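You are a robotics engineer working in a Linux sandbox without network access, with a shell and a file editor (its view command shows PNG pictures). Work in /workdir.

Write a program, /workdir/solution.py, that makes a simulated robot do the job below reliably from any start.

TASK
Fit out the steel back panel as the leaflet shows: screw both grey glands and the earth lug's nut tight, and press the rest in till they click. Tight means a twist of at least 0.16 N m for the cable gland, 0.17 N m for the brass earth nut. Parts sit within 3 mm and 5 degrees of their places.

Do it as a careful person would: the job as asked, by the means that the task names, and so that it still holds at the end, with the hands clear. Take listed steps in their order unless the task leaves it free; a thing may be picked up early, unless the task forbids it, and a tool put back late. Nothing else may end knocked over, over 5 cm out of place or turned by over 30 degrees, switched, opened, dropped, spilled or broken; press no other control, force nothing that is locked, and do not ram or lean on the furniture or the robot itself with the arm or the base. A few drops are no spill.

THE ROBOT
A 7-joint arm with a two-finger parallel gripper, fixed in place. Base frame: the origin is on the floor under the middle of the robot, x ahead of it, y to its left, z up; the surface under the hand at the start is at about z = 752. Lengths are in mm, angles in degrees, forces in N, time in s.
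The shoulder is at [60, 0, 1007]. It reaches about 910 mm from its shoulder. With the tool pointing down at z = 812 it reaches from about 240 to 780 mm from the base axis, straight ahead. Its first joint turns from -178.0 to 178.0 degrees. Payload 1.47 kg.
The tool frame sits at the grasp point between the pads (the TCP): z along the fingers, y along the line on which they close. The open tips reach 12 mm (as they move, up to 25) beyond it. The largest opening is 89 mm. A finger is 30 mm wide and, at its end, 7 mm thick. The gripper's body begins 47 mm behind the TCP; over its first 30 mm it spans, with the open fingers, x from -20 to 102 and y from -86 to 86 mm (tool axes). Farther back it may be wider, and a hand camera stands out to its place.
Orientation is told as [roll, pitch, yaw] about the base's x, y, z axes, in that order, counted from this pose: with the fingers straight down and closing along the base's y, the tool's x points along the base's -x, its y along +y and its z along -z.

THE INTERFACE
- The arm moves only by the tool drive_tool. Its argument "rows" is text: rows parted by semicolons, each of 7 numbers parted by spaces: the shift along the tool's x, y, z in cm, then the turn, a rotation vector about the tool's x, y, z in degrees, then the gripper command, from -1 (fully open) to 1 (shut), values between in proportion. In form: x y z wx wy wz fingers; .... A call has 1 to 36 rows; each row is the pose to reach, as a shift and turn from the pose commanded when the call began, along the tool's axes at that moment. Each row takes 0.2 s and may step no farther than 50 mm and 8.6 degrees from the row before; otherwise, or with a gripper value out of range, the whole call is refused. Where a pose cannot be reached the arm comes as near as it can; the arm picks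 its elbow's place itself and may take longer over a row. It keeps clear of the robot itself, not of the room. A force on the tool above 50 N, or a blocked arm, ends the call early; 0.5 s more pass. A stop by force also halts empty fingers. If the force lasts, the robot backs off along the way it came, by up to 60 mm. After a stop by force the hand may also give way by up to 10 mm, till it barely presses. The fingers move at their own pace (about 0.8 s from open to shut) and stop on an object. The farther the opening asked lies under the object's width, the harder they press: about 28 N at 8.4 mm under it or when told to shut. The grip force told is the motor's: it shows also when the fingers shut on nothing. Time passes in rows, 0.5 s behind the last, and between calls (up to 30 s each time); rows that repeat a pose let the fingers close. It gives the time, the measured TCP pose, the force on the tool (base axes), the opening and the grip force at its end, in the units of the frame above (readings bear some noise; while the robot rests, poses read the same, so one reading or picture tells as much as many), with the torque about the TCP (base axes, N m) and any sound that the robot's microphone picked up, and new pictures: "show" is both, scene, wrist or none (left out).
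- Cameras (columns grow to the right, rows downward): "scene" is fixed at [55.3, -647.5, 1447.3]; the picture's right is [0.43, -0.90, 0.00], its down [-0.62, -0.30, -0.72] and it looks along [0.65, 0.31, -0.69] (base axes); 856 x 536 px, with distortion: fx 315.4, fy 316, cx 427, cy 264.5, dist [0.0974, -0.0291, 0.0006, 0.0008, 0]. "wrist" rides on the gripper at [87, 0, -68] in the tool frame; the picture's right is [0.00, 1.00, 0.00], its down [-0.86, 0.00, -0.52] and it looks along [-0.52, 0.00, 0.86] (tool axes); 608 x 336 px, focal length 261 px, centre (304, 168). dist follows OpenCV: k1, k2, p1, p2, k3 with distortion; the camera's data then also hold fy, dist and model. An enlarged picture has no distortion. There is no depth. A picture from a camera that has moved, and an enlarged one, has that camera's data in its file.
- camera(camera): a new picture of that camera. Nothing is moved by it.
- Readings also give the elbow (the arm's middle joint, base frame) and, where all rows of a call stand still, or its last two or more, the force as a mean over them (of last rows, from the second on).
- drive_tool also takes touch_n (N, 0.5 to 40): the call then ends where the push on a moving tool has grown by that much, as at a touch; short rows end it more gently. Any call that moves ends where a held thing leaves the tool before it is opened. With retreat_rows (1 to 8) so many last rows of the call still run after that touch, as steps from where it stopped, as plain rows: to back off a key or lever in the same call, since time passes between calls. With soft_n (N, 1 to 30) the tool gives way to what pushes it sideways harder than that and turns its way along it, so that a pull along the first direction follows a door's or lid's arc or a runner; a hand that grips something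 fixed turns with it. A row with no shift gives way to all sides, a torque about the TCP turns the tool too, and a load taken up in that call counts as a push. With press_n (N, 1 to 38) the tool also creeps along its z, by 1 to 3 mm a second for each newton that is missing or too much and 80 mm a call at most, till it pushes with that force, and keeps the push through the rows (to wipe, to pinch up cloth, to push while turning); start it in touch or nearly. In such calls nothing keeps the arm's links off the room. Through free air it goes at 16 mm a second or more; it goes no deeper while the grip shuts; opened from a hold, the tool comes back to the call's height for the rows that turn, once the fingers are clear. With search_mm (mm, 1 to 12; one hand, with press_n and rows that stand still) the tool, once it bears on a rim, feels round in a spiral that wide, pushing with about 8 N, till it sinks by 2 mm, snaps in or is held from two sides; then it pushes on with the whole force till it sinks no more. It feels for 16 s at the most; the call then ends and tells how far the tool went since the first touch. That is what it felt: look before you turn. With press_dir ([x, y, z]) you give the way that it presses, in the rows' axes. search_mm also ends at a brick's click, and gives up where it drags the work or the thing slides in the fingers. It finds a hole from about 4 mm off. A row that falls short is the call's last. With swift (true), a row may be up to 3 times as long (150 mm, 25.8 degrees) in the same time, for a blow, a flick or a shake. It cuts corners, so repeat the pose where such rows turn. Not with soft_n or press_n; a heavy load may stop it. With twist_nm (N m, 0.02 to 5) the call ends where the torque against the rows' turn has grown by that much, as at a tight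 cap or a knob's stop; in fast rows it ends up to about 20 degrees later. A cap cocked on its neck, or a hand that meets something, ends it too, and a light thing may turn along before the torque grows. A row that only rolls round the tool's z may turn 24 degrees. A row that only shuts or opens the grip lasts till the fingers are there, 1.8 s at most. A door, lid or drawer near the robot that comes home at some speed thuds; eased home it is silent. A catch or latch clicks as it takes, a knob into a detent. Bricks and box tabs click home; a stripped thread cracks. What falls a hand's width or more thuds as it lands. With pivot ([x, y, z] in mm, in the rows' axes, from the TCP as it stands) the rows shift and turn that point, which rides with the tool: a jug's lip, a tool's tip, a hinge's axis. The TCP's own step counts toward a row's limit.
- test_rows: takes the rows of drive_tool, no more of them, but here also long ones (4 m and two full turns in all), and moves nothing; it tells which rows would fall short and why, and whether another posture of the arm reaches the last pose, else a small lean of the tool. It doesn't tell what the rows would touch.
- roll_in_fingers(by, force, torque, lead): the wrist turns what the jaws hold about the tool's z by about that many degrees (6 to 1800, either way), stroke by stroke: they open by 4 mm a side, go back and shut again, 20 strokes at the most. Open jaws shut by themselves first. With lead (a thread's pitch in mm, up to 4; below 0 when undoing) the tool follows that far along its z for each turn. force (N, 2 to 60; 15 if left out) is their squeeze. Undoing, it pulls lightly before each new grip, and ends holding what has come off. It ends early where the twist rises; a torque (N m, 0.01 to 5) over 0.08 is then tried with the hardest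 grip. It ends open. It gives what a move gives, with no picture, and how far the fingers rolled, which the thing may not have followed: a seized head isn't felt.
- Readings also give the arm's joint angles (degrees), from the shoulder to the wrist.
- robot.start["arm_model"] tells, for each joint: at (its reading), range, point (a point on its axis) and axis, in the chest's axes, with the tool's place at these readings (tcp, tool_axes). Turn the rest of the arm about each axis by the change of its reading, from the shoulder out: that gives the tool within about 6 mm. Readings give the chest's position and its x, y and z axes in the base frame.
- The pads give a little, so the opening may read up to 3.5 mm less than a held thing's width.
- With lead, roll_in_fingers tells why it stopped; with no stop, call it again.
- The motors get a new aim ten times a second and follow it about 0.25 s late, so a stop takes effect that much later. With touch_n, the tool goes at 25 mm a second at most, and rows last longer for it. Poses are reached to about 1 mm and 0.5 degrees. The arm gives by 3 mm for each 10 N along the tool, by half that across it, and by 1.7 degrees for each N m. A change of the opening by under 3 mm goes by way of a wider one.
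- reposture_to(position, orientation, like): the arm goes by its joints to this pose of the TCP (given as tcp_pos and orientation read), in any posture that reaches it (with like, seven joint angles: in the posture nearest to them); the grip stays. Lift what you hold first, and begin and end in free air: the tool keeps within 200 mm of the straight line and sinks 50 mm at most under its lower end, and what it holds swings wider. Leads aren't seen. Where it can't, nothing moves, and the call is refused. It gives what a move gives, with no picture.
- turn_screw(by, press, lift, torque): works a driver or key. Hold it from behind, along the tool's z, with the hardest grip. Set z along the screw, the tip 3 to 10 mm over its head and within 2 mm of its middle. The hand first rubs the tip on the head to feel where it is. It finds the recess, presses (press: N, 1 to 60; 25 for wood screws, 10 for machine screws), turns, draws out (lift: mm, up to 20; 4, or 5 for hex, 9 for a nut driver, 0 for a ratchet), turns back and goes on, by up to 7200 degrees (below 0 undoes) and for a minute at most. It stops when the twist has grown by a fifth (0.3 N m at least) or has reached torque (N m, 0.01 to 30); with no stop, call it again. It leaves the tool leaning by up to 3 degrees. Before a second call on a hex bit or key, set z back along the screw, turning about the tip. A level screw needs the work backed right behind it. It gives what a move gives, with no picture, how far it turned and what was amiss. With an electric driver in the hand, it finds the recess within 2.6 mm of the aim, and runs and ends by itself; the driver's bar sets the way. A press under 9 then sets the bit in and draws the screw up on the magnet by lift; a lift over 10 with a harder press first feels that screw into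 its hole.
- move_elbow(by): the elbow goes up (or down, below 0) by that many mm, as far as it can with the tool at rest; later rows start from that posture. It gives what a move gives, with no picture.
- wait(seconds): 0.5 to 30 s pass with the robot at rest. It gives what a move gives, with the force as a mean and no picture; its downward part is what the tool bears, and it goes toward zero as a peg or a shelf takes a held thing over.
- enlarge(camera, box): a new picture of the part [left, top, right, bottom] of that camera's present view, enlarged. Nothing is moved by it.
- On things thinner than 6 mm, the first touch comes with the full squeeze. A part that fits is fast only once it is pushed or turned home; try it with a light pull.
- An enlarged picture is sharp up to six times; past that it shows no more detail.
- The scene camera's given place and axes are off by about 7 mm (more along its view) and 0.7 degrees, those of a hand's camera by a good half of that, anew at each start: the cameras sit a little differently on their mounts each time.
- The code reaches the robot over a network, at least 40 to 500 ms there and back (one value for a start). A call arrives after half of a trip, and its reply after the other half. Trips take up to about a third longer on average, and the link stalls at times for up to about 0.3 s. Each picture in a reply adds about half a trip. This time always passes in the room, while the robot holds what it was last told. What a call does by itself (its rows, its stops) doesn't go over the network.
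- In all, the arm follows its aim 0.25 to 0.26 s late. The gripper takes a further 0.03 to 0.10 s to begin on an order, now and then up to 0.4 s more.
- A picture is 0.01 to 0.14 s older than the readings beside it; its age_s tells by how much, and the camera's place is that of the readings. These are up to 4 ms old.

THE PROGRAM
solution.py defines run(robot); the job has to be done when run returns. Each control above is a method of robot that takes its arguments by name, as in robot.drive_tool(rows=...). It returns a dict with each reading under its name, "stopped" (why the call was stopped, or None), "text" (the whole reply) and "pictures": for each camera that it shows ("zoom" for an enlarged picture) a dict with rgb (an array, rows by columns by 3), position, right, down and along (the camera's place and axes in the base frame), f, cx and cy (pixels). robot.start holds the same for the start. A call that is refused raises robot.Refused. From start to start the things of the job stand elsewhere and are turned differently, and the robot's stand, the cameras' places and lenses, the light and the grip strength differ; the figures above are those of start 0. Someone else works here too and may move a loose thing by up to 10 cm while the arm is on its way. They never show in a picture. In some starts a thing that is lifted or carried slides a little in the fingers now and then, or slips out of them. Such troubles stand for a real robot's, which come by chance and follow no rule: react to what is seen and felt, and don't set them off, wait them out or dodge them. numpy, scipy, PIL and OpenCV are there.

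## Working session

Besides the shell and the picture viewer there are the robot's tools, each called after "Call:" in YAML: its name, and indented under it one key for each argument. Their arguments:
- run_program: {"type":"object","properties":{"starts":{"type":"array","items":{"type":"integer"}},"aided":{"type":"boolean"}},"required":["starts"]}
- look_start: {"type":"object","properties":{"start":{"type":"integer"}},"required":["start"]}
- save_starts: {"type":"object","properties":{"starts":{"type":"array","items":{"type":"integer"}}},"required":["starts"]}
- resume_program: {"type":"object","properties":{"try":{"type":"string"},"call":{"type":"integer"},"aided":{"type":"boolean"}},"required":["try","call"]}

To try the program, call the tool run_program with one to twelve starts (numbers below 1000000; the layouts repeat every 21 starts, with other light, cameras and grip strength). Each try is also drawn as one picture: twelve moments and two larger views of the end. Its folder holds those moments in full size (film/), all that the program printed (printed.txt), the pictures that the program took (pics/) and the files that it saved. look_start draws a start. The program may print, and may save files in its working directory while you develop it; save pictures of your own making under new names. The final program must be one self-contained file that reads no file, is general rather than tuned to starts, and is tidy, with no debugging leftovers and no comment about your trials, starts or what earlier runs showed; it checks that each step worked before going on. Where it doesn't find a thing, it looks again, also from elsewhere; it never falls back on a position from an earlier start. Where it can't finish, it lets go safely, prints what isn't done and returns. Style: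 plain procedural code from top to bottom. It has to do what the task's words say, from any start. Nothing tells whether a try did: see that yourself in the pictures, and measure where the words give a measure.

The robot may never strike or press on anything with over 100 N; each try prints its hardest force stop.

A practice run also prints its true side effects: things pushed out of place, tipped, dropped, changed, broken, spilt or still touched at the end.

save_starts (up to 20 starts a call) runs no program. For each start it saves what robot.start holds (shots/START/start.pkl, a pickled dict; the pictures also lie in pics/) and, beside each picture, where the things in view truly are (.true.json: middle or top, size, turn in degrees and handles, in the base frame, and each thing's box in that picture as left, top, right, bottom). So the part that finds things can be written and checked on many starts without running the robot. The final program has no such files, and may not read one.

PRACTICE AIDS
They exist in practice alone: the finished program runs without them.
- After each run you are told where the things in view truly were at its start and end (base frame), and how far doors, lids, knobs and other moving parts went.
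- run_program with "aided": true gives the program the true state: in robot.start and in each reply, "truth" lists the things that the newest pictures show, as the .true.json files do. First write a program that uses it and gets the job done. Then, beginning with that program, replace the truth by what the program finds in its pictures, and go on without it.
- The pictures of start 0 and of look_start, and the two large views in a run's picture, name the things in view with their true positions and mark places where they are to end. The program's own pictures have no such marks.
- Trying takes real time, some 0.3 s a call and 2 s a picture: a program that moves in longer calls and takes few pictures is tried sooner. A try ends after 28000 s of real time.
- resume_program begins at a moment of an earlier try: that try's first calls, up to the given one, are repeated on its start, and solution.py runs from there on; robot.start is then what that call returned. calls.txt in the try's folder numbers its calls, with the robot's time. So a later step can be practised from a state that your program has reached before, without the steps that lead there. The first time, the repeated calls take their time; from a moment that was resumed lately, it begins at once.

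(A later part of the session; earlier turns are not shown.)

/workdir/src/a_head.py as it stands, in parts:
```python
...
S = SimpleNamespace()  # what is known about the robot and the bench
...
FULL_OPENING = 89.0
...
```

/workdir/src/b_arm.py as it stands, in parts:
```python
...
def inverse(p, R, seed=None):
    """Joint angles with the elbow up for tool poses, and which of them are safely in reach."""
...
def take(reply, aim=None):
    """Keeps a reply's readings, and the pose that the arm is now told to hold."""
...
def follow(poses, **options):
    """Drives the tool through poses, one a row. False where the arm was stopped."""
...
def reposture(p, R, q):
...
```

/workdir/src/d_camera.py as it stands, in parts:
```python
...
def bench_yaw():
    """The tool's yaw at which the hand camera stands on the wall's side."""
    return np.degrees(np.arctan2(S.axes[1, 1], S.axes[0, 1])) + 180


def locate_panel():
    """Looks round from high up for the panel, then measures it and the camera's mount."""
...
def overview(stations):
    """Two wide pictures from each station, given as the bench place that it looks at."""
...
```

```bash
cd /workdir && ls && cat src/a_head.py src/b_arm.py
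```

```text
ba0.py
cal0.npy
e1.py
handv.py
last.sh
lib0.py
mont.py
ortho.py
pics
runs
shots
sidev.py
solution.py
src
start0
tile.py
viz
"""Fits out the steel back panel in the leaflet's order."""
from types import SimpleNamespace

import cv2
import numpy as np
from scipy import ndimage
from scipy.optimize import least_squares
from scipy.spatial.transform import Rotation

S = SimpleNamespace()  # what is known about the robot and the bench
X, Y, Z = np.eye(3)
DOWN = np.diag([-1.0, 1.0, -1.0])  # the tool's axes at orientation [0, 0, 0]
FULL_OPENING = 89.0
JOINT_LOW = np.array([-170, -105, -1, 16, -115, -40, -166])
JOINT_HIGH = np.array([170, 110, 1, 177, 115, 165, 166])
CAMERA_AT = np.array([87.0, 0.0, -68.0])  # the hand camera in the tool frame
CAMERA_AXES = np.array([[0, 1, 0], [-0.8561, 0, -0.5168], [-0.5168, 0, 0.8561]]).T
FOCAL, WIDTH, HEIGHT = 261.1, 608, 336

# The panel, in the bench frame: u, v and the width of each round or small hole.
PANEL_TOP = 30.0
HOLES = np.array([[112, -62, 19], [48, -62, 19], [-15, -62, 19], [-65, -62, 19], [-115, -62, 19],
                  [130, 0, 10], [75, 0, 10], [20, 0, 10], [95, 62, 15], [40, 62, 15],
                  [168, -83, 9], [-168, -83, 9], [168, 83, 9], [-168, 83, 9]], float)


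# ---------------------------------------------------------------- geometry

def unit(v):
    v = np.asarray(v, float)
    return v / np.maximum(np.linalg.norm(v, axis=-1, keepdims=True), 1e-9)


def turn(axis, degrees):
    """The matrix (or matrices) of a turn about an axis."""
    vector = unit(axis) * np.asarray(degrees, float)[..., None]
    return Rotation.from_rotvec(vector, degrees=True).as_matrix()


def angle(a, b):
    return np.degrees(np.arccos(np.clip(np.sum(unit(a) * unit(b), -1), -1, 1)))


def swing(a, b):
    """The smallest turn that takes the direction a to the direction b."""
    axis = np.cross(a, b)
    if np.linalg.norm(axis) < 1e-7:
        axis = np.cross(a, X if abs(unit(a)[0]) < 0.9 else Y)
    return turn(axis, angle(a, b))


def turn_between(a, b):
    return np.degrees(Rotation.from_matrix(np.swapaxes(a, -1, -2) @ b).magnitude())


def azimuth(p):
    """The bearing of a point from the arm's first joint."""
    p = np.asarray(p)
    return np.degrees(np.arctan2(p[..., 1] - S.shoulder[1], p[..., 0] - S.shoulder[0]))


def on_bench(u, v, h=0.0):
    """Bench frame (u along the panel, v towards the wall, h above the mat) to base frame."""
    return S.origin + np.stack(np.broadcast_arrays(u, v, h), -1) @ S.axes.T


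def to_bench(p):
    return (np.asarray(p) - S.origin) @ S.axes


# ---------------------------------------------------------------- the arm

def forward(q):
    """Tool poses, joint axes and points on them, for rows of joint angles."""
    model = S.robot.start["arm_model"]
    R = np.tile(np.array(S.robot.start["chest axes"]).T, (len(q), 1, 1))
    t = np.tile(np.array(S.robot.start["chest position"]), (len(q), 1))
    axes, points = [], []
    for j, (axis, point) in enumerate(zip(unit(model["axis"]), np.array(model["point"]))):
        axes.append(R @ axis)
        points.append(R @ point + t)
        R = R @ turn(axis, q[:, j] - model["at"][j])
        t = points[-1] - R @ point
    return (R @ np.array(model["tcp"]) + t, R @ np.array(model["tool_axes"]).T,
            np.stack(axes, 1), np.stack(points, 1))


def inverse(p, R, seed=None):
    """Joint angles with the elbow up for tool poses, and which of them are safely in reach."""
    p, R = np.reshape(p, (-1, 3)), np.reshape(R, (-1, 3, 3))
    q = np.tile([0.0, 15, 0, 100, 0, 65, 0], (len(p), 1))
    q[:, 0] = azimuth(p - 240 * R[:, :, 2])
    q[:, 6] = (q[:, 0] - np.degrees(np.arctan2(-R[:, 0, 1], R[:, 1, 1]))) % 360 - 180
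    if seed is not None:
        q[:] = seed
        q[:, 2] = 0
    free = [0, 1, 3, 4, 5, 6]
    for _ in range(30):
        at, axes_at, axes, points = forward(q)
        miss = np.hstack([(p - at) / 300,
                          Rotation.from_matrix(R @ axes_at.transpose(0, 2, 1)).as_rotvec()])
        if np.abs(miss).max() < 1e-4:
            break
        J = np.concatenate([np.cross(axes, at[:, None] - points) / 300, axes], 2)[:, free]
        step = np.linalg.solve(J @ J.transpose(0, 2, 1) + 5e-4 * np.eye(6), J @ miss[..., None])[..., 0]
        q[:, free] += np.degrees(step / np.maximum(1, np.abs(step).max(1, keepdims=True) / 0.5))
    if seed is None:
        q[:, 6] = (q[:, 6] + 180) % 360 - 180
    inside = np.all((q >= JOINT_LOW) & (q <= JOINT_HIGH), 1)
    return q, inside & (np.abs(miss).max(1) < 2e-3)


def tip_reach(opening):
    """How far the finger tips stand beyond the TCP."""
    return np.sqrt(55.4 ** 2 - (opening / 2 - 8.5) ** 2) - 30.1


def take(reply, aim=None):
    """Keeps a reply's readings, and the pose that the arm is now told to hold."""
    S.reply = reply
    S.p = np.array(reply["tcp_pos"], float)
    S.R = Rotation.from_euler("xyz", reply["orientation"], degrees=True).as_matrix() @ DOWN
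    close = aim and np.linalg.norm(aim[0] - S.p) < 3 and turn_between(aim[1], S.R) < 1.5
    S.aim = aim if close and not reply["stopped"] else (S.p, S.R)
    S.heard += [line[6:].strip() for line in reply["text"].splitlines() if line.startswith("heard:")]
    return reply


def follow(poses, **options):
    """Drives the tool through poses, one a row. False where the arm was stopped."""
    for first in range(0, len(poses), 36):
        p0, R0 = S.aim
        batch = poses[first:first + 36]
        rows = [np.r_[R0.T @ (p - p0) / 10, Rotation.from_matrix(R0.T @ R).as_rotvec(degrees=True),
                      1 - 2 * S.opening / FULL_OPENING] for p, R in batch]
        text = "; ".join(" ".join(f"{value:.4f}" for value in row) for row in rows)
        if take(S.robot.drive_tool(rows=text, **options), batch[-1])["stopped"]:
            return False
    return True


def line(start, end, step=45.0):
    """Poses along a straight way, at most a step apart."""
    vector = Rotation.from_matrix(start[1].T @ end[1]).as_rotvec()
    count = int(max(1, np.ceil(np.linalg.norm(end[0] - start[0]) / step),
                    np.ceil(np.degrees(np.linalg.norm(vector)) / 8)))
    return [(start[0] + (end[0] - start[0]) * k / count,
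             start[1] @ Rotation.from_rotvec(vector * k / count).as_matrix())
            for k in range(1, count + 1)]


def shift(by, step=45.0, **options):
    """Moves the tool straight by a vector."""
    return follow(line(S.aim, (S.aim[0] + by, S.aim[1]), step), **options)


def settle_at(p, R, tolerance=0.3):
    """Brings the measured pose to the one asked for; returns how far off it stays."""
    for _ in range(3):
        if np.linalg.norm(p - S.p) < tolerance and turn_between(R, S.R) < 0.6:
            break
        goal = (S.aim[0] + p - S.p, R @ S.R.T @ S.aim[1])
        if not follow(line(S.aim, goal, 10) + [goal]):
            break
    return np.linalg.norm(p - S.p) + turn_between(R, S.R)


def set_fingers(opening):
    S.opening = float(np.clip(opening, 0, FULL_OPENING))
    follow([S.aim] * 3)


def reposture(p, R, q):
    orientation = Rotation.from_matrix(R @ DOWN).as_euler("xyz", degrees=True)
    try:
        take(S.robot.reposture_to(position=p.tolist(), orientation=orientation.tolist(),
                                  like=q.tolist()), (p, R))
    except S.robot.Refused:
        return False
    return not S.reply["stopped"]
```

```bash
cd /workdir && cat src/d_camera.py e1.py
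```

```text
# ---------------------------------------------------------------- the hand camera

def corrected(picture, mount):
    """A picture whose camera data are put right by the mount's shift and turn."""
    axes = Rotation.from_matrix(np.array([picture[k] for k in ("right", "down", "along")]).T).as_matrix()
    return SimpleNamespace(given=picture, rgb=picture.get("rgb"), f=picture["f"],
                           centre=np.array([picture["cx"], picture["cy"]]) - 0.5,
                           at=picture["position"] + axes @ mount[:3],
                           axes=axes @ Rotation.from_rotvec(mount[3:], degrees=True).as_matrix())


def camera_at(p, R):
    """The hand camera as it would stand at a tool pose."""
    right, down, along = (R @ CAMERA_AXES).T
    return corrected(dict(position=p + R @ CAMERA_AT, right=right, down=down, along=along,
                          f=FOCAL, cx=WIDTH / 2, cy=HEIGHT / 2), S.mount)


def project(view, points):
    local = (points - view.at) @ view.axes
    return view.centre + view.f * local[..., :2] / np.maximum(local[..., 2:], 1)


def rays(view, pixels):
    flat = (np.asarray(pixels, float) - view.centre) / view.f
    return np.concatenate([flat, np.ones_like(flat[..., :1])], -1) @ view.axes.T


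def hit_level(view, pixels, z):
    """Where the rays through pixels meet a level plane."""
    way = rays(view, pixels)
    return view.at + way * (z - view.at[2]) / np.minimum(way[..., 2:], -0.02)


def sample(image, pixels, border=0):
    """An image's values at an array (rows by columns by 2) of pixel places."""
    return cv2.remap(image, np.clip(pixels, -9, 2000).astype(np.float32), None, cv2.INTER_LINEAR,
                     borderValue=(border,) * 4)


def zoom(times, pixel):
    """An enlarged picture round a pixel of the hand camera's present view."""
    half = np.array([WIDTH, HEIGHT]) / 2 / np.clip(times, 1, 6)
    middle = np.clip(pixel, half, [WIDTH, HEIGHT] - half)
    box = [int(round(edge)) for edge in np.r_[middle - half, middle + half]]
    return corrected(S.robot.enlarge(camera="wrist", box=box)["pictures"]["zoom"], S.mount)


def zoom_on(point, span):
    """An enlarged picture of a point, about span mm high."""
    view = camera_at(S.p, S.R)
    depth = (point - view.at) @ view.axes[:, 2]
    return zoom(HEIGHT * depth / (FOCAL * span), project(view, point))


def view_pose(eye, target, yaw, row=101):
    """The tool pose with the camera at eye and the target in the given row of its picture."""
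    R = turn(Z, yaw) @ DOWN
    R = swing(R @ CAMERA_AXES @ [0, (row - HEIGHT / 2) / FOCAL, 1], target - eye) @ R
    return eye - R @ CAMERA_AT, R


# ---------------------------------------------------------------- finding the panel

def dark_spots(view):
    """Pixel places and areas of small dark spots on a bright ground."""
    grey = view.rgb.mean(2).astype(np.float32)
    ground = cv2.morphologyEx(grey, cv2.MORPH_CLOSE, np.ones((21, 21), np.uint8))
    _, _, stats, middles = cv2.connectedComponentsWithStats(
        ((grey < 0.68 * ground) & (ground > 90)).astype(np.uint8))
    width, height, area = stats[:, 2:].T
    keep = (area >= 5) & (area < 300) & (area > 0.6 * width * height)
    keep &= np.maximum(width, height) < 2.2 * np.minimum(width, height)
    return middles[keep], area[keep]


def match_panel(view):
    """Sets the bench frame from the panel's holes, if the picture shows their pattern."""
    pixels, areas = dark_spots(view)
    if len(pixels) < 8:
        return False
    level = view.at[2] - 480
    seen = hit_level(view, pixels, level)
    widths = 2 * np.sqrt(areas / np.pi) * ((seen - view.at) @ view.axes[:, 2]) / view.f
    spots, holes = seen[:, 0] + 1j * seen[:, 1], HOLES[:, 0] + 1j * HOLES[:, 1]
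    one, other = np.nonzero(~np.eye(len(spots), dtype=bool))
    best = (0, None)
    for a, b in ((0, 2), (1, 3), (2, 4), (0, 4), (1, 8), (3, 9)):
        factor = (spots[one] - spots[other]) / (holes[a] - holes[b])
        fits = (np.abs(np.abs(factor) - 1) < 0.25) & (widths[one] > 11) & (widths[other] > 9)
        placed = spots[one][fits, None] + factor[fits, None] * (holes - holes[a])
        gaps = np.abs(placed[..., None] - spots)
        scores = np.clip(1.5 - gaps.min(2) / 4, 0, 1).sum(1)
        if len(scores) and scores.max() > best[0]:
            best = (scores.max(), gaps[scores.argmax()])
    if best[0] < 8.5:
        return False
    used = best[1].min(1) < 5
    (factor, middle), *_ = np.linalg.lstsq(np.c_[holes[used], np.ones(used.sum())],
                                           spots[best[1].argmin(1)[used]], rcond=None)
    top = view.at + (np.array([middle.real, middle.imag, level]) - view.at) / abs(factor)
    S.origin, S.axes = top - PANEL_TOP * Z, turn(Z, np.degrees(np.angle(factor)))
    return True


def hole_pixels(view, slack):
    """Which of the panel's holes a picture shows clearly, and at which pixels."""
    found = []
    for k, (u, v, width) in enumerate(HOLES):
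        half = width / 2 + slack
        du, dv = np.meshgrid(*[np.arange(-half, half, 0.3)] * 2)
        patch = sample(view.rgb, project(view, on_bench(u + du, v + dv, PANEL_TOP))).mean(2)
        rim = np.r_[patch[0], patch[-1], patch[:, 0], patch[:, -1]]
        ground, floor = np.median(rim), np.percentile(patch, 4)
        dark = np.clip((0.8 - (patch - floor) / max(ground - floor, 1)) / 0.5, 0, 1)
        area = dark.sum() * 0.3 ** 2 / (np.pi * width ** 2 / 4)
        if rim.min() > 0.72 * ground and floor < 0.5 * ground and 0.75 < area < 1.35:
            middle = on_bench(u + np.average(du, weights=dark), v + np.average(dv, weights=dark), PANEL_TOP)
            found.append((k, project(view, middle)))
    return found


def calibrate(views):
    """Fits the camera's mount and the bench frame to the holes; returns the mean miss in mm."""
    def misses(x):
        axes, out = turn(Z, x[9]), [0.01 * x[:3], 0.1 * x[3:6]]
        for view, found in zip(views, seen):
            holes = np.c_[HOLES[[k for k, _ in found], :2], np.zeros(len(found))] @ axes.T + x[6:9]
            pixels = np.reshape([pixel for _, pixel in found], (-1, 2))
            out.append((hit_level(corrected(view.given, x[:6]), pixels, x[8]) - holes)[:, :2].ravel())
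        return np.concatenate(out)

    for slack in (13, 7, 5):
        seen = [hole_pixels(corrected(view.given, S.mount), slack) for view in views]
        if sum(len(found) >= 3 for found in seen) < 5:
            return np.inf
        yaw = np.degrees(np.arctan2(S.axes[1, 0], S.axes[0, 0]))
        fit = least_squares(misses, np.r_[S.mount, S.origin + PANEL_TOP * Z, yaw], loss="soft_l1", f_scale=0.3)
        S.mount, S.origin, S.axes = fit.x[:6], fit.x[6:9] - PANEL_TOP * Z, turn(Z, fit.x[9])
    return np.abs(fit.fun[6:]).mean()


def bench_yaw():
    """The tool's yaw at which the hand camera stands on the wall's side."""
    return np.degrees(np.arctan2(S.axes[1, 1], S.axes[0, 1])) + 180


def locate_panel():
    """Looks round from high up for the panel, then measures it and the camera's mount."""
    first = azimuth(S.p) / 2
    for bearing in first + np.array([0, -35, 35, -70, 70, 0, -15, 15, -105, 105]):
        eye = S.shoulder + turn(Z, bearing) @ [500, 0, 250]
        p, R = view_pose(eye, eye - Z, bearing + 180, 125)
        if not reposture(p, R, inverse(p, R)[0][0]):
            continue
        set_fingers(FULL_OPENING)
        if not match_panel(zoom(1, [0, 0])):
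            continue
        views = []
        for u, v, yaw, row in ((0, -30, 0, 101), (150, -60, 80, 60), (-150, -60, -80, 60), (0, -150, 0, 168)):
            if travel(*view_pose(on_bench(u, v, 430), on_bench(0, 0, PANEL_TOP), bench_yaw() + yaw, row)):
                views += [zoom_on(on_bench(end, 0, PANEL_TOP), 260) for end in (-90, 90)]
        if calibrate(views) < 0.4:
            return True
    return False


def overview(stations):
    """Two wide pictures from each station, given as the bench place that it looks at."""
    views = []
    for u, v in stations:
        target, eye = on_bench(u, v), on_bench(u, v, 490)
        out = (eye - S.shoulder) * [1, 1, 0]
        eye += unit(out) * np.clip(np.linalg.norm(out), 340, 600) - out
        if travel(*view_pose(eye, target, bench_yaw())):
            views += [zoom(1.66, [column, 0]) for column in (0, WIDTH)]
    return views
import pickle,time
def travel(p,R):
    q1,ok=inverse(p,R)
    if not ok[0]: print('unreachable',p.round(),q1.round()); return False
    q0,_=inverse(*S.aim,seed=S.reply['joint angles'])
    t=np.linspace(0,1,61)[:,None]; P,Q,_,_=forward(q0+(q1-q0)*t)
    cost=np.r_[0,np.cumsum(np.maximum(np.linalg.norm(np.diff(P,axis=0),axis=1)/46,turn_between(Q[:-1],Q[1:])/8))]
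    n=int(np.ceil(cost[-1])); t=np.interp(np.linspace(0,cost[-1],n+1)[1:],cost,t[:,0])[:,None]
    P,Q,_,_=forward(q0+(q1-q0)*t)
    ok=follow(list(zip(P,Q))+[(p,R)]*2)
    print('travel',ok,(S.p-p).round(1),turn_between(S.R,R).round(1),q1[0].round(),np.round(S.reply['joint angles']),S.reply['clock'],S.reply['stopped'])
    return ok
def run(robot):
    S.robot,S.heard,S.opening,S.mount=robot,[],FULL_OPENING,np.zeros(6)
    S.shoulder=np.array(robot.start['chest position'])+np.array(robot.start['arm_model']['point'][0])@np.array(robot.start['chest axes'])
    take(robot.start); t=time.time()
    ok=locate_panel()
    print(ok,S.mount.round(2),S.origin.round(2),bench_yaw().round(2),time.time()-t)
    st=[(-380,-130),(0,-130),(380,-130),(380,70),(0,70),(-380,70),(-380,270),(0,270),(380,270)]
    views=overview(st)
    T={}
    pickle.dump(dict(mount=S.mount,origin=S.origin,axes=S.axes,views=[v.given for v in views],start={k:v for k,v in robot.start.items() if k!='pictures'}),open('survey.pkl','wb'))
    print('done',S.reply['clock'],time.time()-t)
```

```bash
cd /workdir && ls runs | tail -5; cat runs/015_start0/printed.txt; ls runs/015_start0 runs/015_start0/pics | head -60; cat shots/0/*scene.true.json | head -c 2500; ls shots/0 shots/0/*
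```

```text
013_start0
014_start0
014_start21
015_start0
015_start8
travel True [-1.4  0.5 -1.4] 0.3 [ 37. -32.   0. 135. -14.  61.  42.] [ 20. -34.  14. 136.  -4.  59.  34.] 8.2 None
travel True [ 0.8 -0.1 -0. ] 0.1 [ -18.  -27.    0.  132.   31.   78. -107.] [ 36. -40. -42. 133.   4.  68. -82.] 13.3 None
travel True [-1.3 -0.7 -0.3] 0.2 [ 59.  27.   0.  67. -24. 106. 137.] [ 68.  27. -14.  68. -19. 104. 134.] 21.0 None
travel True [-0.7  0.4  0.1] 0.2 [ 60. -56.   0. 161. -54.  58.  84.] [ 78. -57. -11. 159. -63.  70.  90.] 25.8 None
True [-2.48  0.25 -3.39 -0.12 -0.28 -0.01] [474.66 200.09 739.53] 180.01 17.44804549217224
travel True [-0.1 -0.4  0.4] 0.1 [ 77.  15.   0.  74. -18.  82.  79.] [ 89.  15. -16.  74. -13.  81.  77.] 31.9 None
travel True [ 3.7 -2.3  1.4] 0.2 [ 53. -43.   0. 128. -13.  84.  53.] [ 81. -45. -16. 126. -27.  91.  67.] 36.2 None
travel True [-2.2  1.8 -2.3] 0.4 [-50. -45.   0. 129.  13.  85. -49.] [ 59. -85. -28. 124. -48. 118.  22.] 40.7 None
travel True [-1.5 -1.2  1. ] 0.3 [-27. -15.   0. 109.   8.  71. -28.] [ 59. -43. -56. 107. -36.  82.   6.] 46.5 None
travel True [1.9 0.2 1.5] 0.5 [ 29. -14.   0. 108.  -9.  71.  31.] [ 77. -18. -39. 106. -22.  75.  42.] 51.1 None
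travel True [ 2.  -0.4 -0.1] 0.3 [ 61.   3.   0.  96. -22.  57.  73.] [ 83.   3. -23.  97. -20.  56.  72.] 55.4 None
travel True [2.4 1.3 0.6] 0.4 [ 48.  -2.   0. 111. -31.  33.  75.] [ 75.  -2. -27. 110. -33.  34.  76.] 58.8 None
travel True [-0.2 -2.8  2.4] 0.2 [ 20.  -5.   0. 107.  -9.  49.  26.] [ 61.  -7. -39. 107. -15.  51.  30.] 62.7 None
travel True [ 0.2  2.  -0.8] 0.3 [-18.  -5.   0. 107.   8.  50. -23.] [ 55. -15. -66. 107. -13.  51.  -9.] 67.3 None
done 67.3 43.15345358848572
runs/015_start0:
calls.txt
film
film.png
pics
printed.txt
solution.py
survey.pkl

runs/015_start0/pics:
000_scene.json
000_scene.png
000_wrist.json
000_wrist.png
004_zoom.json
004_zoom.png
006_zoom.json
006_zoom.png
007_zoom.json
007_zoom.png
010_zoom.json
010_zoom.png
011_zoom.json
011_zoom.png
014_zoom.json
014_zoom.png
015_zoom.json
015_zoom.png
017_zoom.json
017_zoom.png
018_zoom.json
018_zoom.png
021_zoom.json
021_zoom.png
022_zoom.json
022_zoom.png
025_zoom.json
025_zoom.png
026_zoom.json
026_zoom.png
029_zoom.json
029_zoom.png
030_zoom.json
030_zoom.png
033_zoom.json
033_zoom.png
034_zoom.json
034_zoom.png
036_zoom.json
036_zoom.png
037_zoom.json
037_zoom.png
040_zoom.json
040_zoom.png
041_zoom.json
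041_zoom.png
044_zoom.json
044_zoom.png
045_zoom.json
045_zoom.png
shots/0/start.pkl

shots/0:
pics
start.pkl

shots/0/pics:
000_scene.json
000_scene.png
000_scene.true.json
000_wrist.json
000_wrist.png
000_wrist.true.jsoncat: 'shots/0/*scene.true.json': No such file or directory
```

View /workdir/start0/pics/000_scene.png

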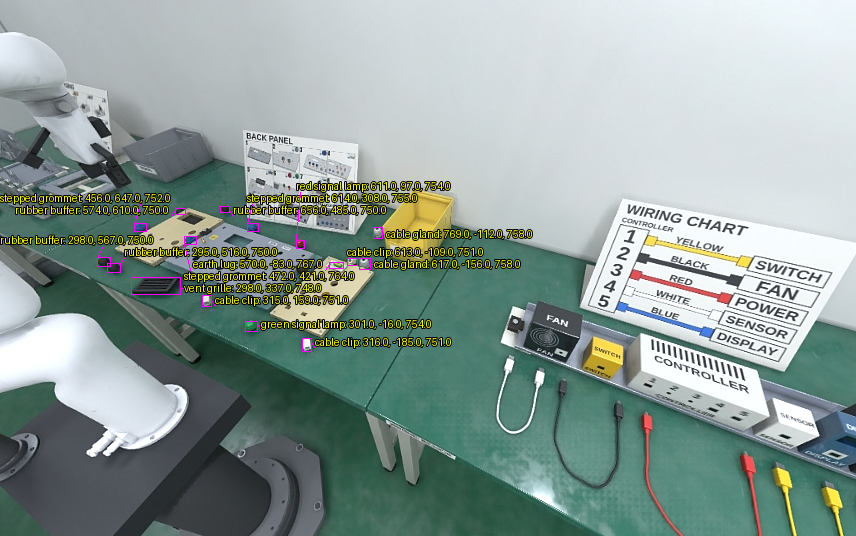

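```bash
cd /workdir && python3 - <<'E'
import json,pickle
t=json.load(open('shots/0/pics/000_scene.true.json'))
print(type(t), t.keys() if isinstance(t,dict) else len(t))
L=t if isinstance(t,list) else t[list(t.keys())[0]]
for x in L[:4]: print(x)
for x in L:
    if 'tilt' in json.dumps(x): print(x)
s=pickle.load(open('shots/0/start.pkl','rb'))
print(s.keys()); print(s['arm_model'])
E
cat lib0.py | head -70; sed -n 1,20p runs/015_start0/calls.txt | cut -c1-150
```

```text
<class 'dict'> dict_keys(['time_s', 'things'])
import numpy as np, cv2, time
from scipy.spatial.transform import Rotation as Rot
R0=np.diag([-1.,1.,-1.])
def ori2R(o): return Rot.from_euler('xyz',o,degrees=True).as_matrix()@R0
def R2ori(R): return Rot.from_matrix(R@R0).as_euler('xyz',degrees=True)
class S: pass
def begin(robot):
    S.robot=robot; S.last=robot.start; S.p=np.array(robot.start['tcp_pos'],float); S.R=ori2R(robot.start['orientation']); S.g=-1
def note(r):
    S.last=r; return r
def sync():
    S.p=np.array(S.last['tcp_pos'],float); S.R=ori2R(S.last['orientation'])
def move(p=None,R=None,g=None,step=40,astep=8,hold=0,**kw):
    p=S.p if p is None else np.array(p,float); R=S.R if R is None else R
    if g is not None: S.g=g
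    d=S.R.T@(p-S.p); w=Rot.from_matrix(S.R.T@R).as_rotvec(degrees=True)
    n=int(max(1,np.ceil(np.linalg.norm(d)/step),np.ceil(np.linalg.norm(w)/astep)))
    rows=[np.r_[d*k/n/10,w*k/n,S.g] for k in range(1,n+1)]
    rows+= [rows[-1]]*hold
    r=note(S.robot.drive_tool(rows='; '.join(' '.join(f'{v:.4f}' for v in x) for x in rows),**kw))
    S.p,S.R=p,R
    if r['stopped']: print('STOP',r['stopped']); sync()
    return r
def save(name,pic):
    import pickle
    cv2.imwrite(name+'.png',pic['rgb'][...,::-1]); pickle.dump({k:v for k,v in pic.items() if k!='rgb'},open(name+'.pkl','wb'))
CAM_P=np.array([87.,0,-68]); _a=np.arctan2(0.5166,0.8563)
CAM_R=np.array([[0,1,0],[-np.cos(_a),0,-np.sin(_a)],[-np.sin(_a),0,np.cos(_a)]]).T
def fk(q):
    m=S.robot.start['arm_model'] if not hasattr(S,'model') else S.model
    R=np.eye(3); t=np.zeros(3); ax=[]; pt=[]
    for a,p,d in zip(m['axis'],m['point'],np.array(q)-m['at']):
        a=np.array(a)/np.linalg.norm(a); p=np.array(p)
        ax.append(R@a); pt.append(R@p+t)
        Q=Rot.from_rotvec(a*d,degrees=True).as_matrix()
        t=t+R@(p-Q@p); R=R@Q
    o=np.array([0,0,1007.])
    return R@np.array(m['tcp'])+t+o, R@np.array(m['tool_axes']).T, np.array(ax), np.array(pt)+o
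def ik(p,R):
    az=np.degrees(np.arctan2(p[1],p[0]-60))
    yaw=np.degrees(np.arctan2(R[1,1],R[0,1]))-90
    q0=np.array([az,10,0,90,0,80,(az-yaw+360)%360-180]); q=q0.copy()
    for i in range(60):
        pp,RR,ax,pt=fk(q)
        e=np.r_[(p-pp)/300,Rot.from_matrix(R@RR.T).as_rotvec()]
        J=np.vstack([np.cross(ax,pp-pt).T/300,ax.T])
        Ji=J.T@np.linalg.inv(J@J.T+1e-3*np.eye(6))
        n=np.zeros(7); n[2]=-np.radians(q[2])*0.5
        dq=Ji@e+(np.eye(7)-Ji@J)@n
        q=q+np.degrees(dq*min(1,0.4/np.abs(dq).max()))
    return q,np.linalg.norm(e)
def goto(p,R):
    p=np.array(p,float); q,e=ik(p,R); q[6]=(q[6]+180)%360-180
    r=note(S.robot.reposture_to(position=[float(x) for x in p],orientation=[float(x) for x in R2ori(R)],like=[float(x) for x in q]))
    S.p,S.R=p,R
    print('goto',p.round(),R2ori(R).round(),'ik',q.round(),round(e,4),'got',r['joint angles'],r['tcp_pos'],r['orientation'],r['clock'],r['stopped'])
    return r
def view(target,dist,yaw,pitch):
    R=ori2R([0,pitch,yaw]); C=R@CAM_R
    return np.array(target)-C[:,2]*dist-R@CAM_P,R
def zoom(z,u=304,v=168):
    w,h=304/z,168/z
    u=min(max(u,w),608-w); v=min(max(v,h),336-h)
    return S.robot.enlarge(camera='wrist',box=[round(u-w),round(v-h),round(u+w),round(v+h)])['pictures']['zoom']
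def proj(pic,P):
    d=np.array(P,float)-pic['position']
    return pic['cx']+pic['f']*(d@pic['right'])/(d@pic['along']), pic['cy']+pic['f']*(d@pic['down'])/(d@pic['along'])
def campic():
    p=np.array(S.last['tcp_pos']); R=ori2R(S.last['orientation']); C=R@CAM_R
    return dict(position=p+R@CAM_P,right=C[:,0],down=C[:,1],along=C[:,2],f=261.1,cx=304,cy=168)
1 3.6 s reposture_to
2 5.2 s drive_tool
3 5.6 s enlarge
4 8.2 s drive_tool
5 8.6 s enlarge
6 9.3 s enlarge
7 13.3 s drive_tool
8 13.9 s enlarge
9 14.6 s enlarge
10 21.0 s drive_tool
11 21.4 s enlarge
12 22.0 s enlarge
13 25.8 s drive_tool
14 26.2 s enlarge
15 26.8 s enlarge
16 31.9 s drive_tool
17 32.3 s enlarge
18 33.0 s enlarge
19 36.2 s drive_tool
20 36.6 s enlargeTraceback (most recent call last):
  File "<stdin>", line 5, in <module>
TypeError: 'float' object is not subscriptable
```

```bash
cd /workdir && python3 - <<'E'
import json,pickle
t=json.load(open('shots/0/pics/000_scene.true.json'))
L=t['things']
for x in L[:3]: print(x)
for x in L:
    if 'tilt' in json.dumps(x) or 'lean' in json.dumps(x): print(x)
s=pickle.load(open('shots/0/start.pkl','rb'))
print(s.keys()); print(s['arm_model'])
E
```

```text
{'name': 'earth lug', 'centre': [570.0, -83.0, 767.0], 'size': [44.0, 15.0, 9.0], 'yaw': -90.0, 'tilt': 0, 'foot_top_z': [763.0, 772.0], 'box': [329, 262, 343, 268]}
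{'name': 'rubber buffer', 'centre': [574.0, 610.0, 750.0], 'size': [26.0, 26.0, 21.0], 'yaw': -172.0, 'tilt': 43, 'foot_top_z': [732.0, 769.0], 'box': [175, 208, 185, 214]}
{'name': 'rubber buffer', 'centre': [295.0, 516.0, 750.0], 'size': [26.0, 26.0, 21.0], 'yaw': -77.0, 'tilt': 0, 'foot_top_z': [740.0, 761.0], 'box': [107, 263, 120, 272]}
{'name': 'earth lug', 'centre': [570.0, -83.0, 767.0], 'size': [44.0, 15.0, 9.0], 'yaw': -90.0, 'tilt': 0, 'foot_top_z': [763.0, 772.0], 'box': [329, 262, 343, 268]}
{'name': 'rubber buffer', 'centre': [574.0, 610.0, 750.0], 'size': [26.0, 26.0, 21.0], 'yaw': -172.0, 'tilt': 43, 'foot_top_z': [732.0, 769.0], 'box': [175, 208, 185, 214]}
{'name': 'rubber buffer', 'centre': [295.0, 516.0, 750.0], 'size': [26.0, 26.0, 21.0], 'yaw': -77.0, 'tilt': 0, 'foot_top_z': [740.0, 761.0], 'box': [107, 263, 120, 272]}
{'name': 'rubber buffer', 'centre': [656.0, 485.0, 750.0], 'size': [26.0, 26.0, 21.0], 'yaw': 167.0, 'tilt': 0, 'foot_top_z': [740.0, 761.0], 'box': [220, 206, 229, 212]}
{'name': 'rubber buffer', 'centre': [298.0, 567.0, 750.0], 'size': [26.0, 26.0, 21.0], 'yaw': 2.0, 'tilt': 0, 'foot_top_z': [740.0, 761.0], 'box': [97, 257, 110, 266]}
{'name': 'stepped grommet', 'centre': [614.0, 308.0, 755.0], 'size': [30.0, 30.0, 25.0], 'yaw': -106.0, 'tilt': 48, 'foot_top_z': [731.0, 778.0], 'box': [247, 223, 258, 231]}
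{'name': 'stepped grommet', 'centre': [456.0, 647.0, 752.0], 'size': [30.0, 30.0, 25.0], 'yaw': 127.0, 'tilt': 0, 'foot_top_z': [740.0, 765.0], 'box': [134, 223, 146, 231]}
{'name': 'stepped grommet', 'centre': [472.0, 421.0, 764.0], 'size': [30.0, 30.0, 25.0], 'yaw': -169.0, 'tilt': 4, 'foot_top_z': [750.0, 777.0], 'box': [184, 236, 196, 244]}
{'name': 'cable clip', 'centre': [315.0, 159.0, 751.0], 'size': [24.0, 16.0, 22.0], 'yaw': 51.0, 'tilt': 0, 'foot_top_z': [740.0, 762.0], 'box': [202, 295, 211, 306]}
{'name': 'cable clip', 'centre': [316.0, -185.0, 751.0], 'size': [24.0, 16.0, 22.0], 'yaw': 45.0, 'tilt': 0, 'foot_top_z': [740.0, 762.0], 'box': [302, 338, 311, 351]}
{'name': 'cable clip', 'centre': [613.0, -109.0, 751.0], 'size': [24.0, 16.0, 22.0], 'yaw': -1.0, 'tilt': 43, 'foot_top_z': [735.0, 767.0], 'box': [347, 258, 357, 265]}
{'name': 'vent grille', 'centre': [298.0, 337.0, 748.0], 'size': [94.0, 54.0, 17.0], 'yaw': -64.0, 'tilt': 0, 'foot_top_z': [740.0, 757.0], 'box': [131, 277, 180, 294]}
{'name': 'green signal lamp', 'centre': [301.0, -16.0, 754.0], 'size': [23.0, 23.0, 29.0], 'yaw': -25.0, 'tilt': 0, 'foot_top_z': [740.0, 769.0], 'box': [245, 321, 257, 331]}
{'name': 'red signal lamp', 'centre': [611.0, 97.0, 754.0], 'size': [23.0, 23.0, 29.0], 'yaw': -141.0, 'tilt': 0, 'foot_top_z': [740.0, 769.0], 'box': [296, 240, 304, 248]}
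{'name': 'cable gland', 'centre': [617.0, -156.0, 758.0], 'size': [31.0, 27.0, 36.0], 'yaw': -99.0, 'tilt': 0, 'foot_top_z': [740.0, 776.0], 'box': [359, 258, 370, 269]}
{'name': 'cable gland', 'centre': [769.0, -112.0, 758.0], 'size': [31.0, 27.0, 36.0], 'yaw': -24.0, 'tilt': 0, 'foot_top_z': [740.0, 776.0], 'box': [373, 227, 382, 238]}
dict_keys(['stopped', 'text', 'clock', 'tcp_pos', 'orientation', 'ft_force', 'moment', 'opening', 'grip_force', 'joint angles', 'elbow', 'chest position', 'chest axes', 'pictures', 'arm_model'])
{'at': [45.52, 0.8, 2.98, 102.5, -0.05, 76.7, -131.48], 'range': [[-175.0, 175.0], [-116.0, 118.0], [-175.0, 175.0], [-3.0, 181.0], [-175.0, 175.0], [-95.0, 178.0], [-175.0, 175.0]], 'point': [[60.0, 0.0, 0.0], [60.0, 0.0, 0.0], [62.9, 2.9, 293.0], [97.6, 42.2, 292.2], [330.3, 305.2, 288.9], [330.3, 305.2, 288.9], [380.7, 362.1, 191.9]], 'axis': [[0.0, 0.0, 1.0], [-0.7134, 0.7007, 0.0], [0.0098, 0.0099, 0.9999], [-0.7489, 0.6627, 0.0007], [0.6448, 0.729, -0.23], [-0.7491, 0.6625, -0.0001], [0.0001, 0.0, -1.0]], 'slides': [False, False, False, False, False, False, False], 'tcp': [380.7, 362.1, 42.1], 'tool_axes': [[-1.0, 0.0001, -0.0001], [0.0001, 1.0, 0.0], [0.0001, 0.0, -1.0]]}
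```

```bash
cd /workdir && cat > e1.py <<'E'
import pickle,time
def travel(p,R):
    q1,ok=inverse(p,R)
    if not ok[0]: print('unreachable',p.round(),q1.round()); return False
    ok=reposture(p,R,q1[0])
    follow([S.aim]*1)
    if not ok or np.abs(q1[0]-S.reply['joint angles']).max()>4: print('travel',ok,(S.p-p).round(1),q1[0].round(),np.round(S.reply['joint angles']),S.reply['stopped'])
    return ok
def run(robot):
    S.robot,S.heard,S.opening,S.mount=robot,[],FULL_OPENING,np.zeros(6)
    S.shoulder=np.array(robot.start['chest position'])+np.array(robot.start['arm_model']['point'][0])@np.array(robot.start['chest axes'])
    take(robot.start); t=time.time()
    ok=locate_panel()
    print(ok,S.mount.round(2),S.origin.round(2),bench_yaw().round(2))
    st=[(-380,-130),(0,-130),(380,-130),(380,70),(0,70),(-380,70),(-380,270),(0,270),(380,270)]
    views=overview(st)
    pickle.dump(dict(mount=S.mount,origin=S.origin,axes=S.axes,views=[v.given for v in views],start={k:v for k,v in robot.start.items() if k!='pictures'}),open('survey.pkl','wb'))
    print('done',S.reply['clock'])
E
cat src/a_head.py src/b_arm.py src/d_camera.py e1.py > solution.py
```

```text
(no output)
```

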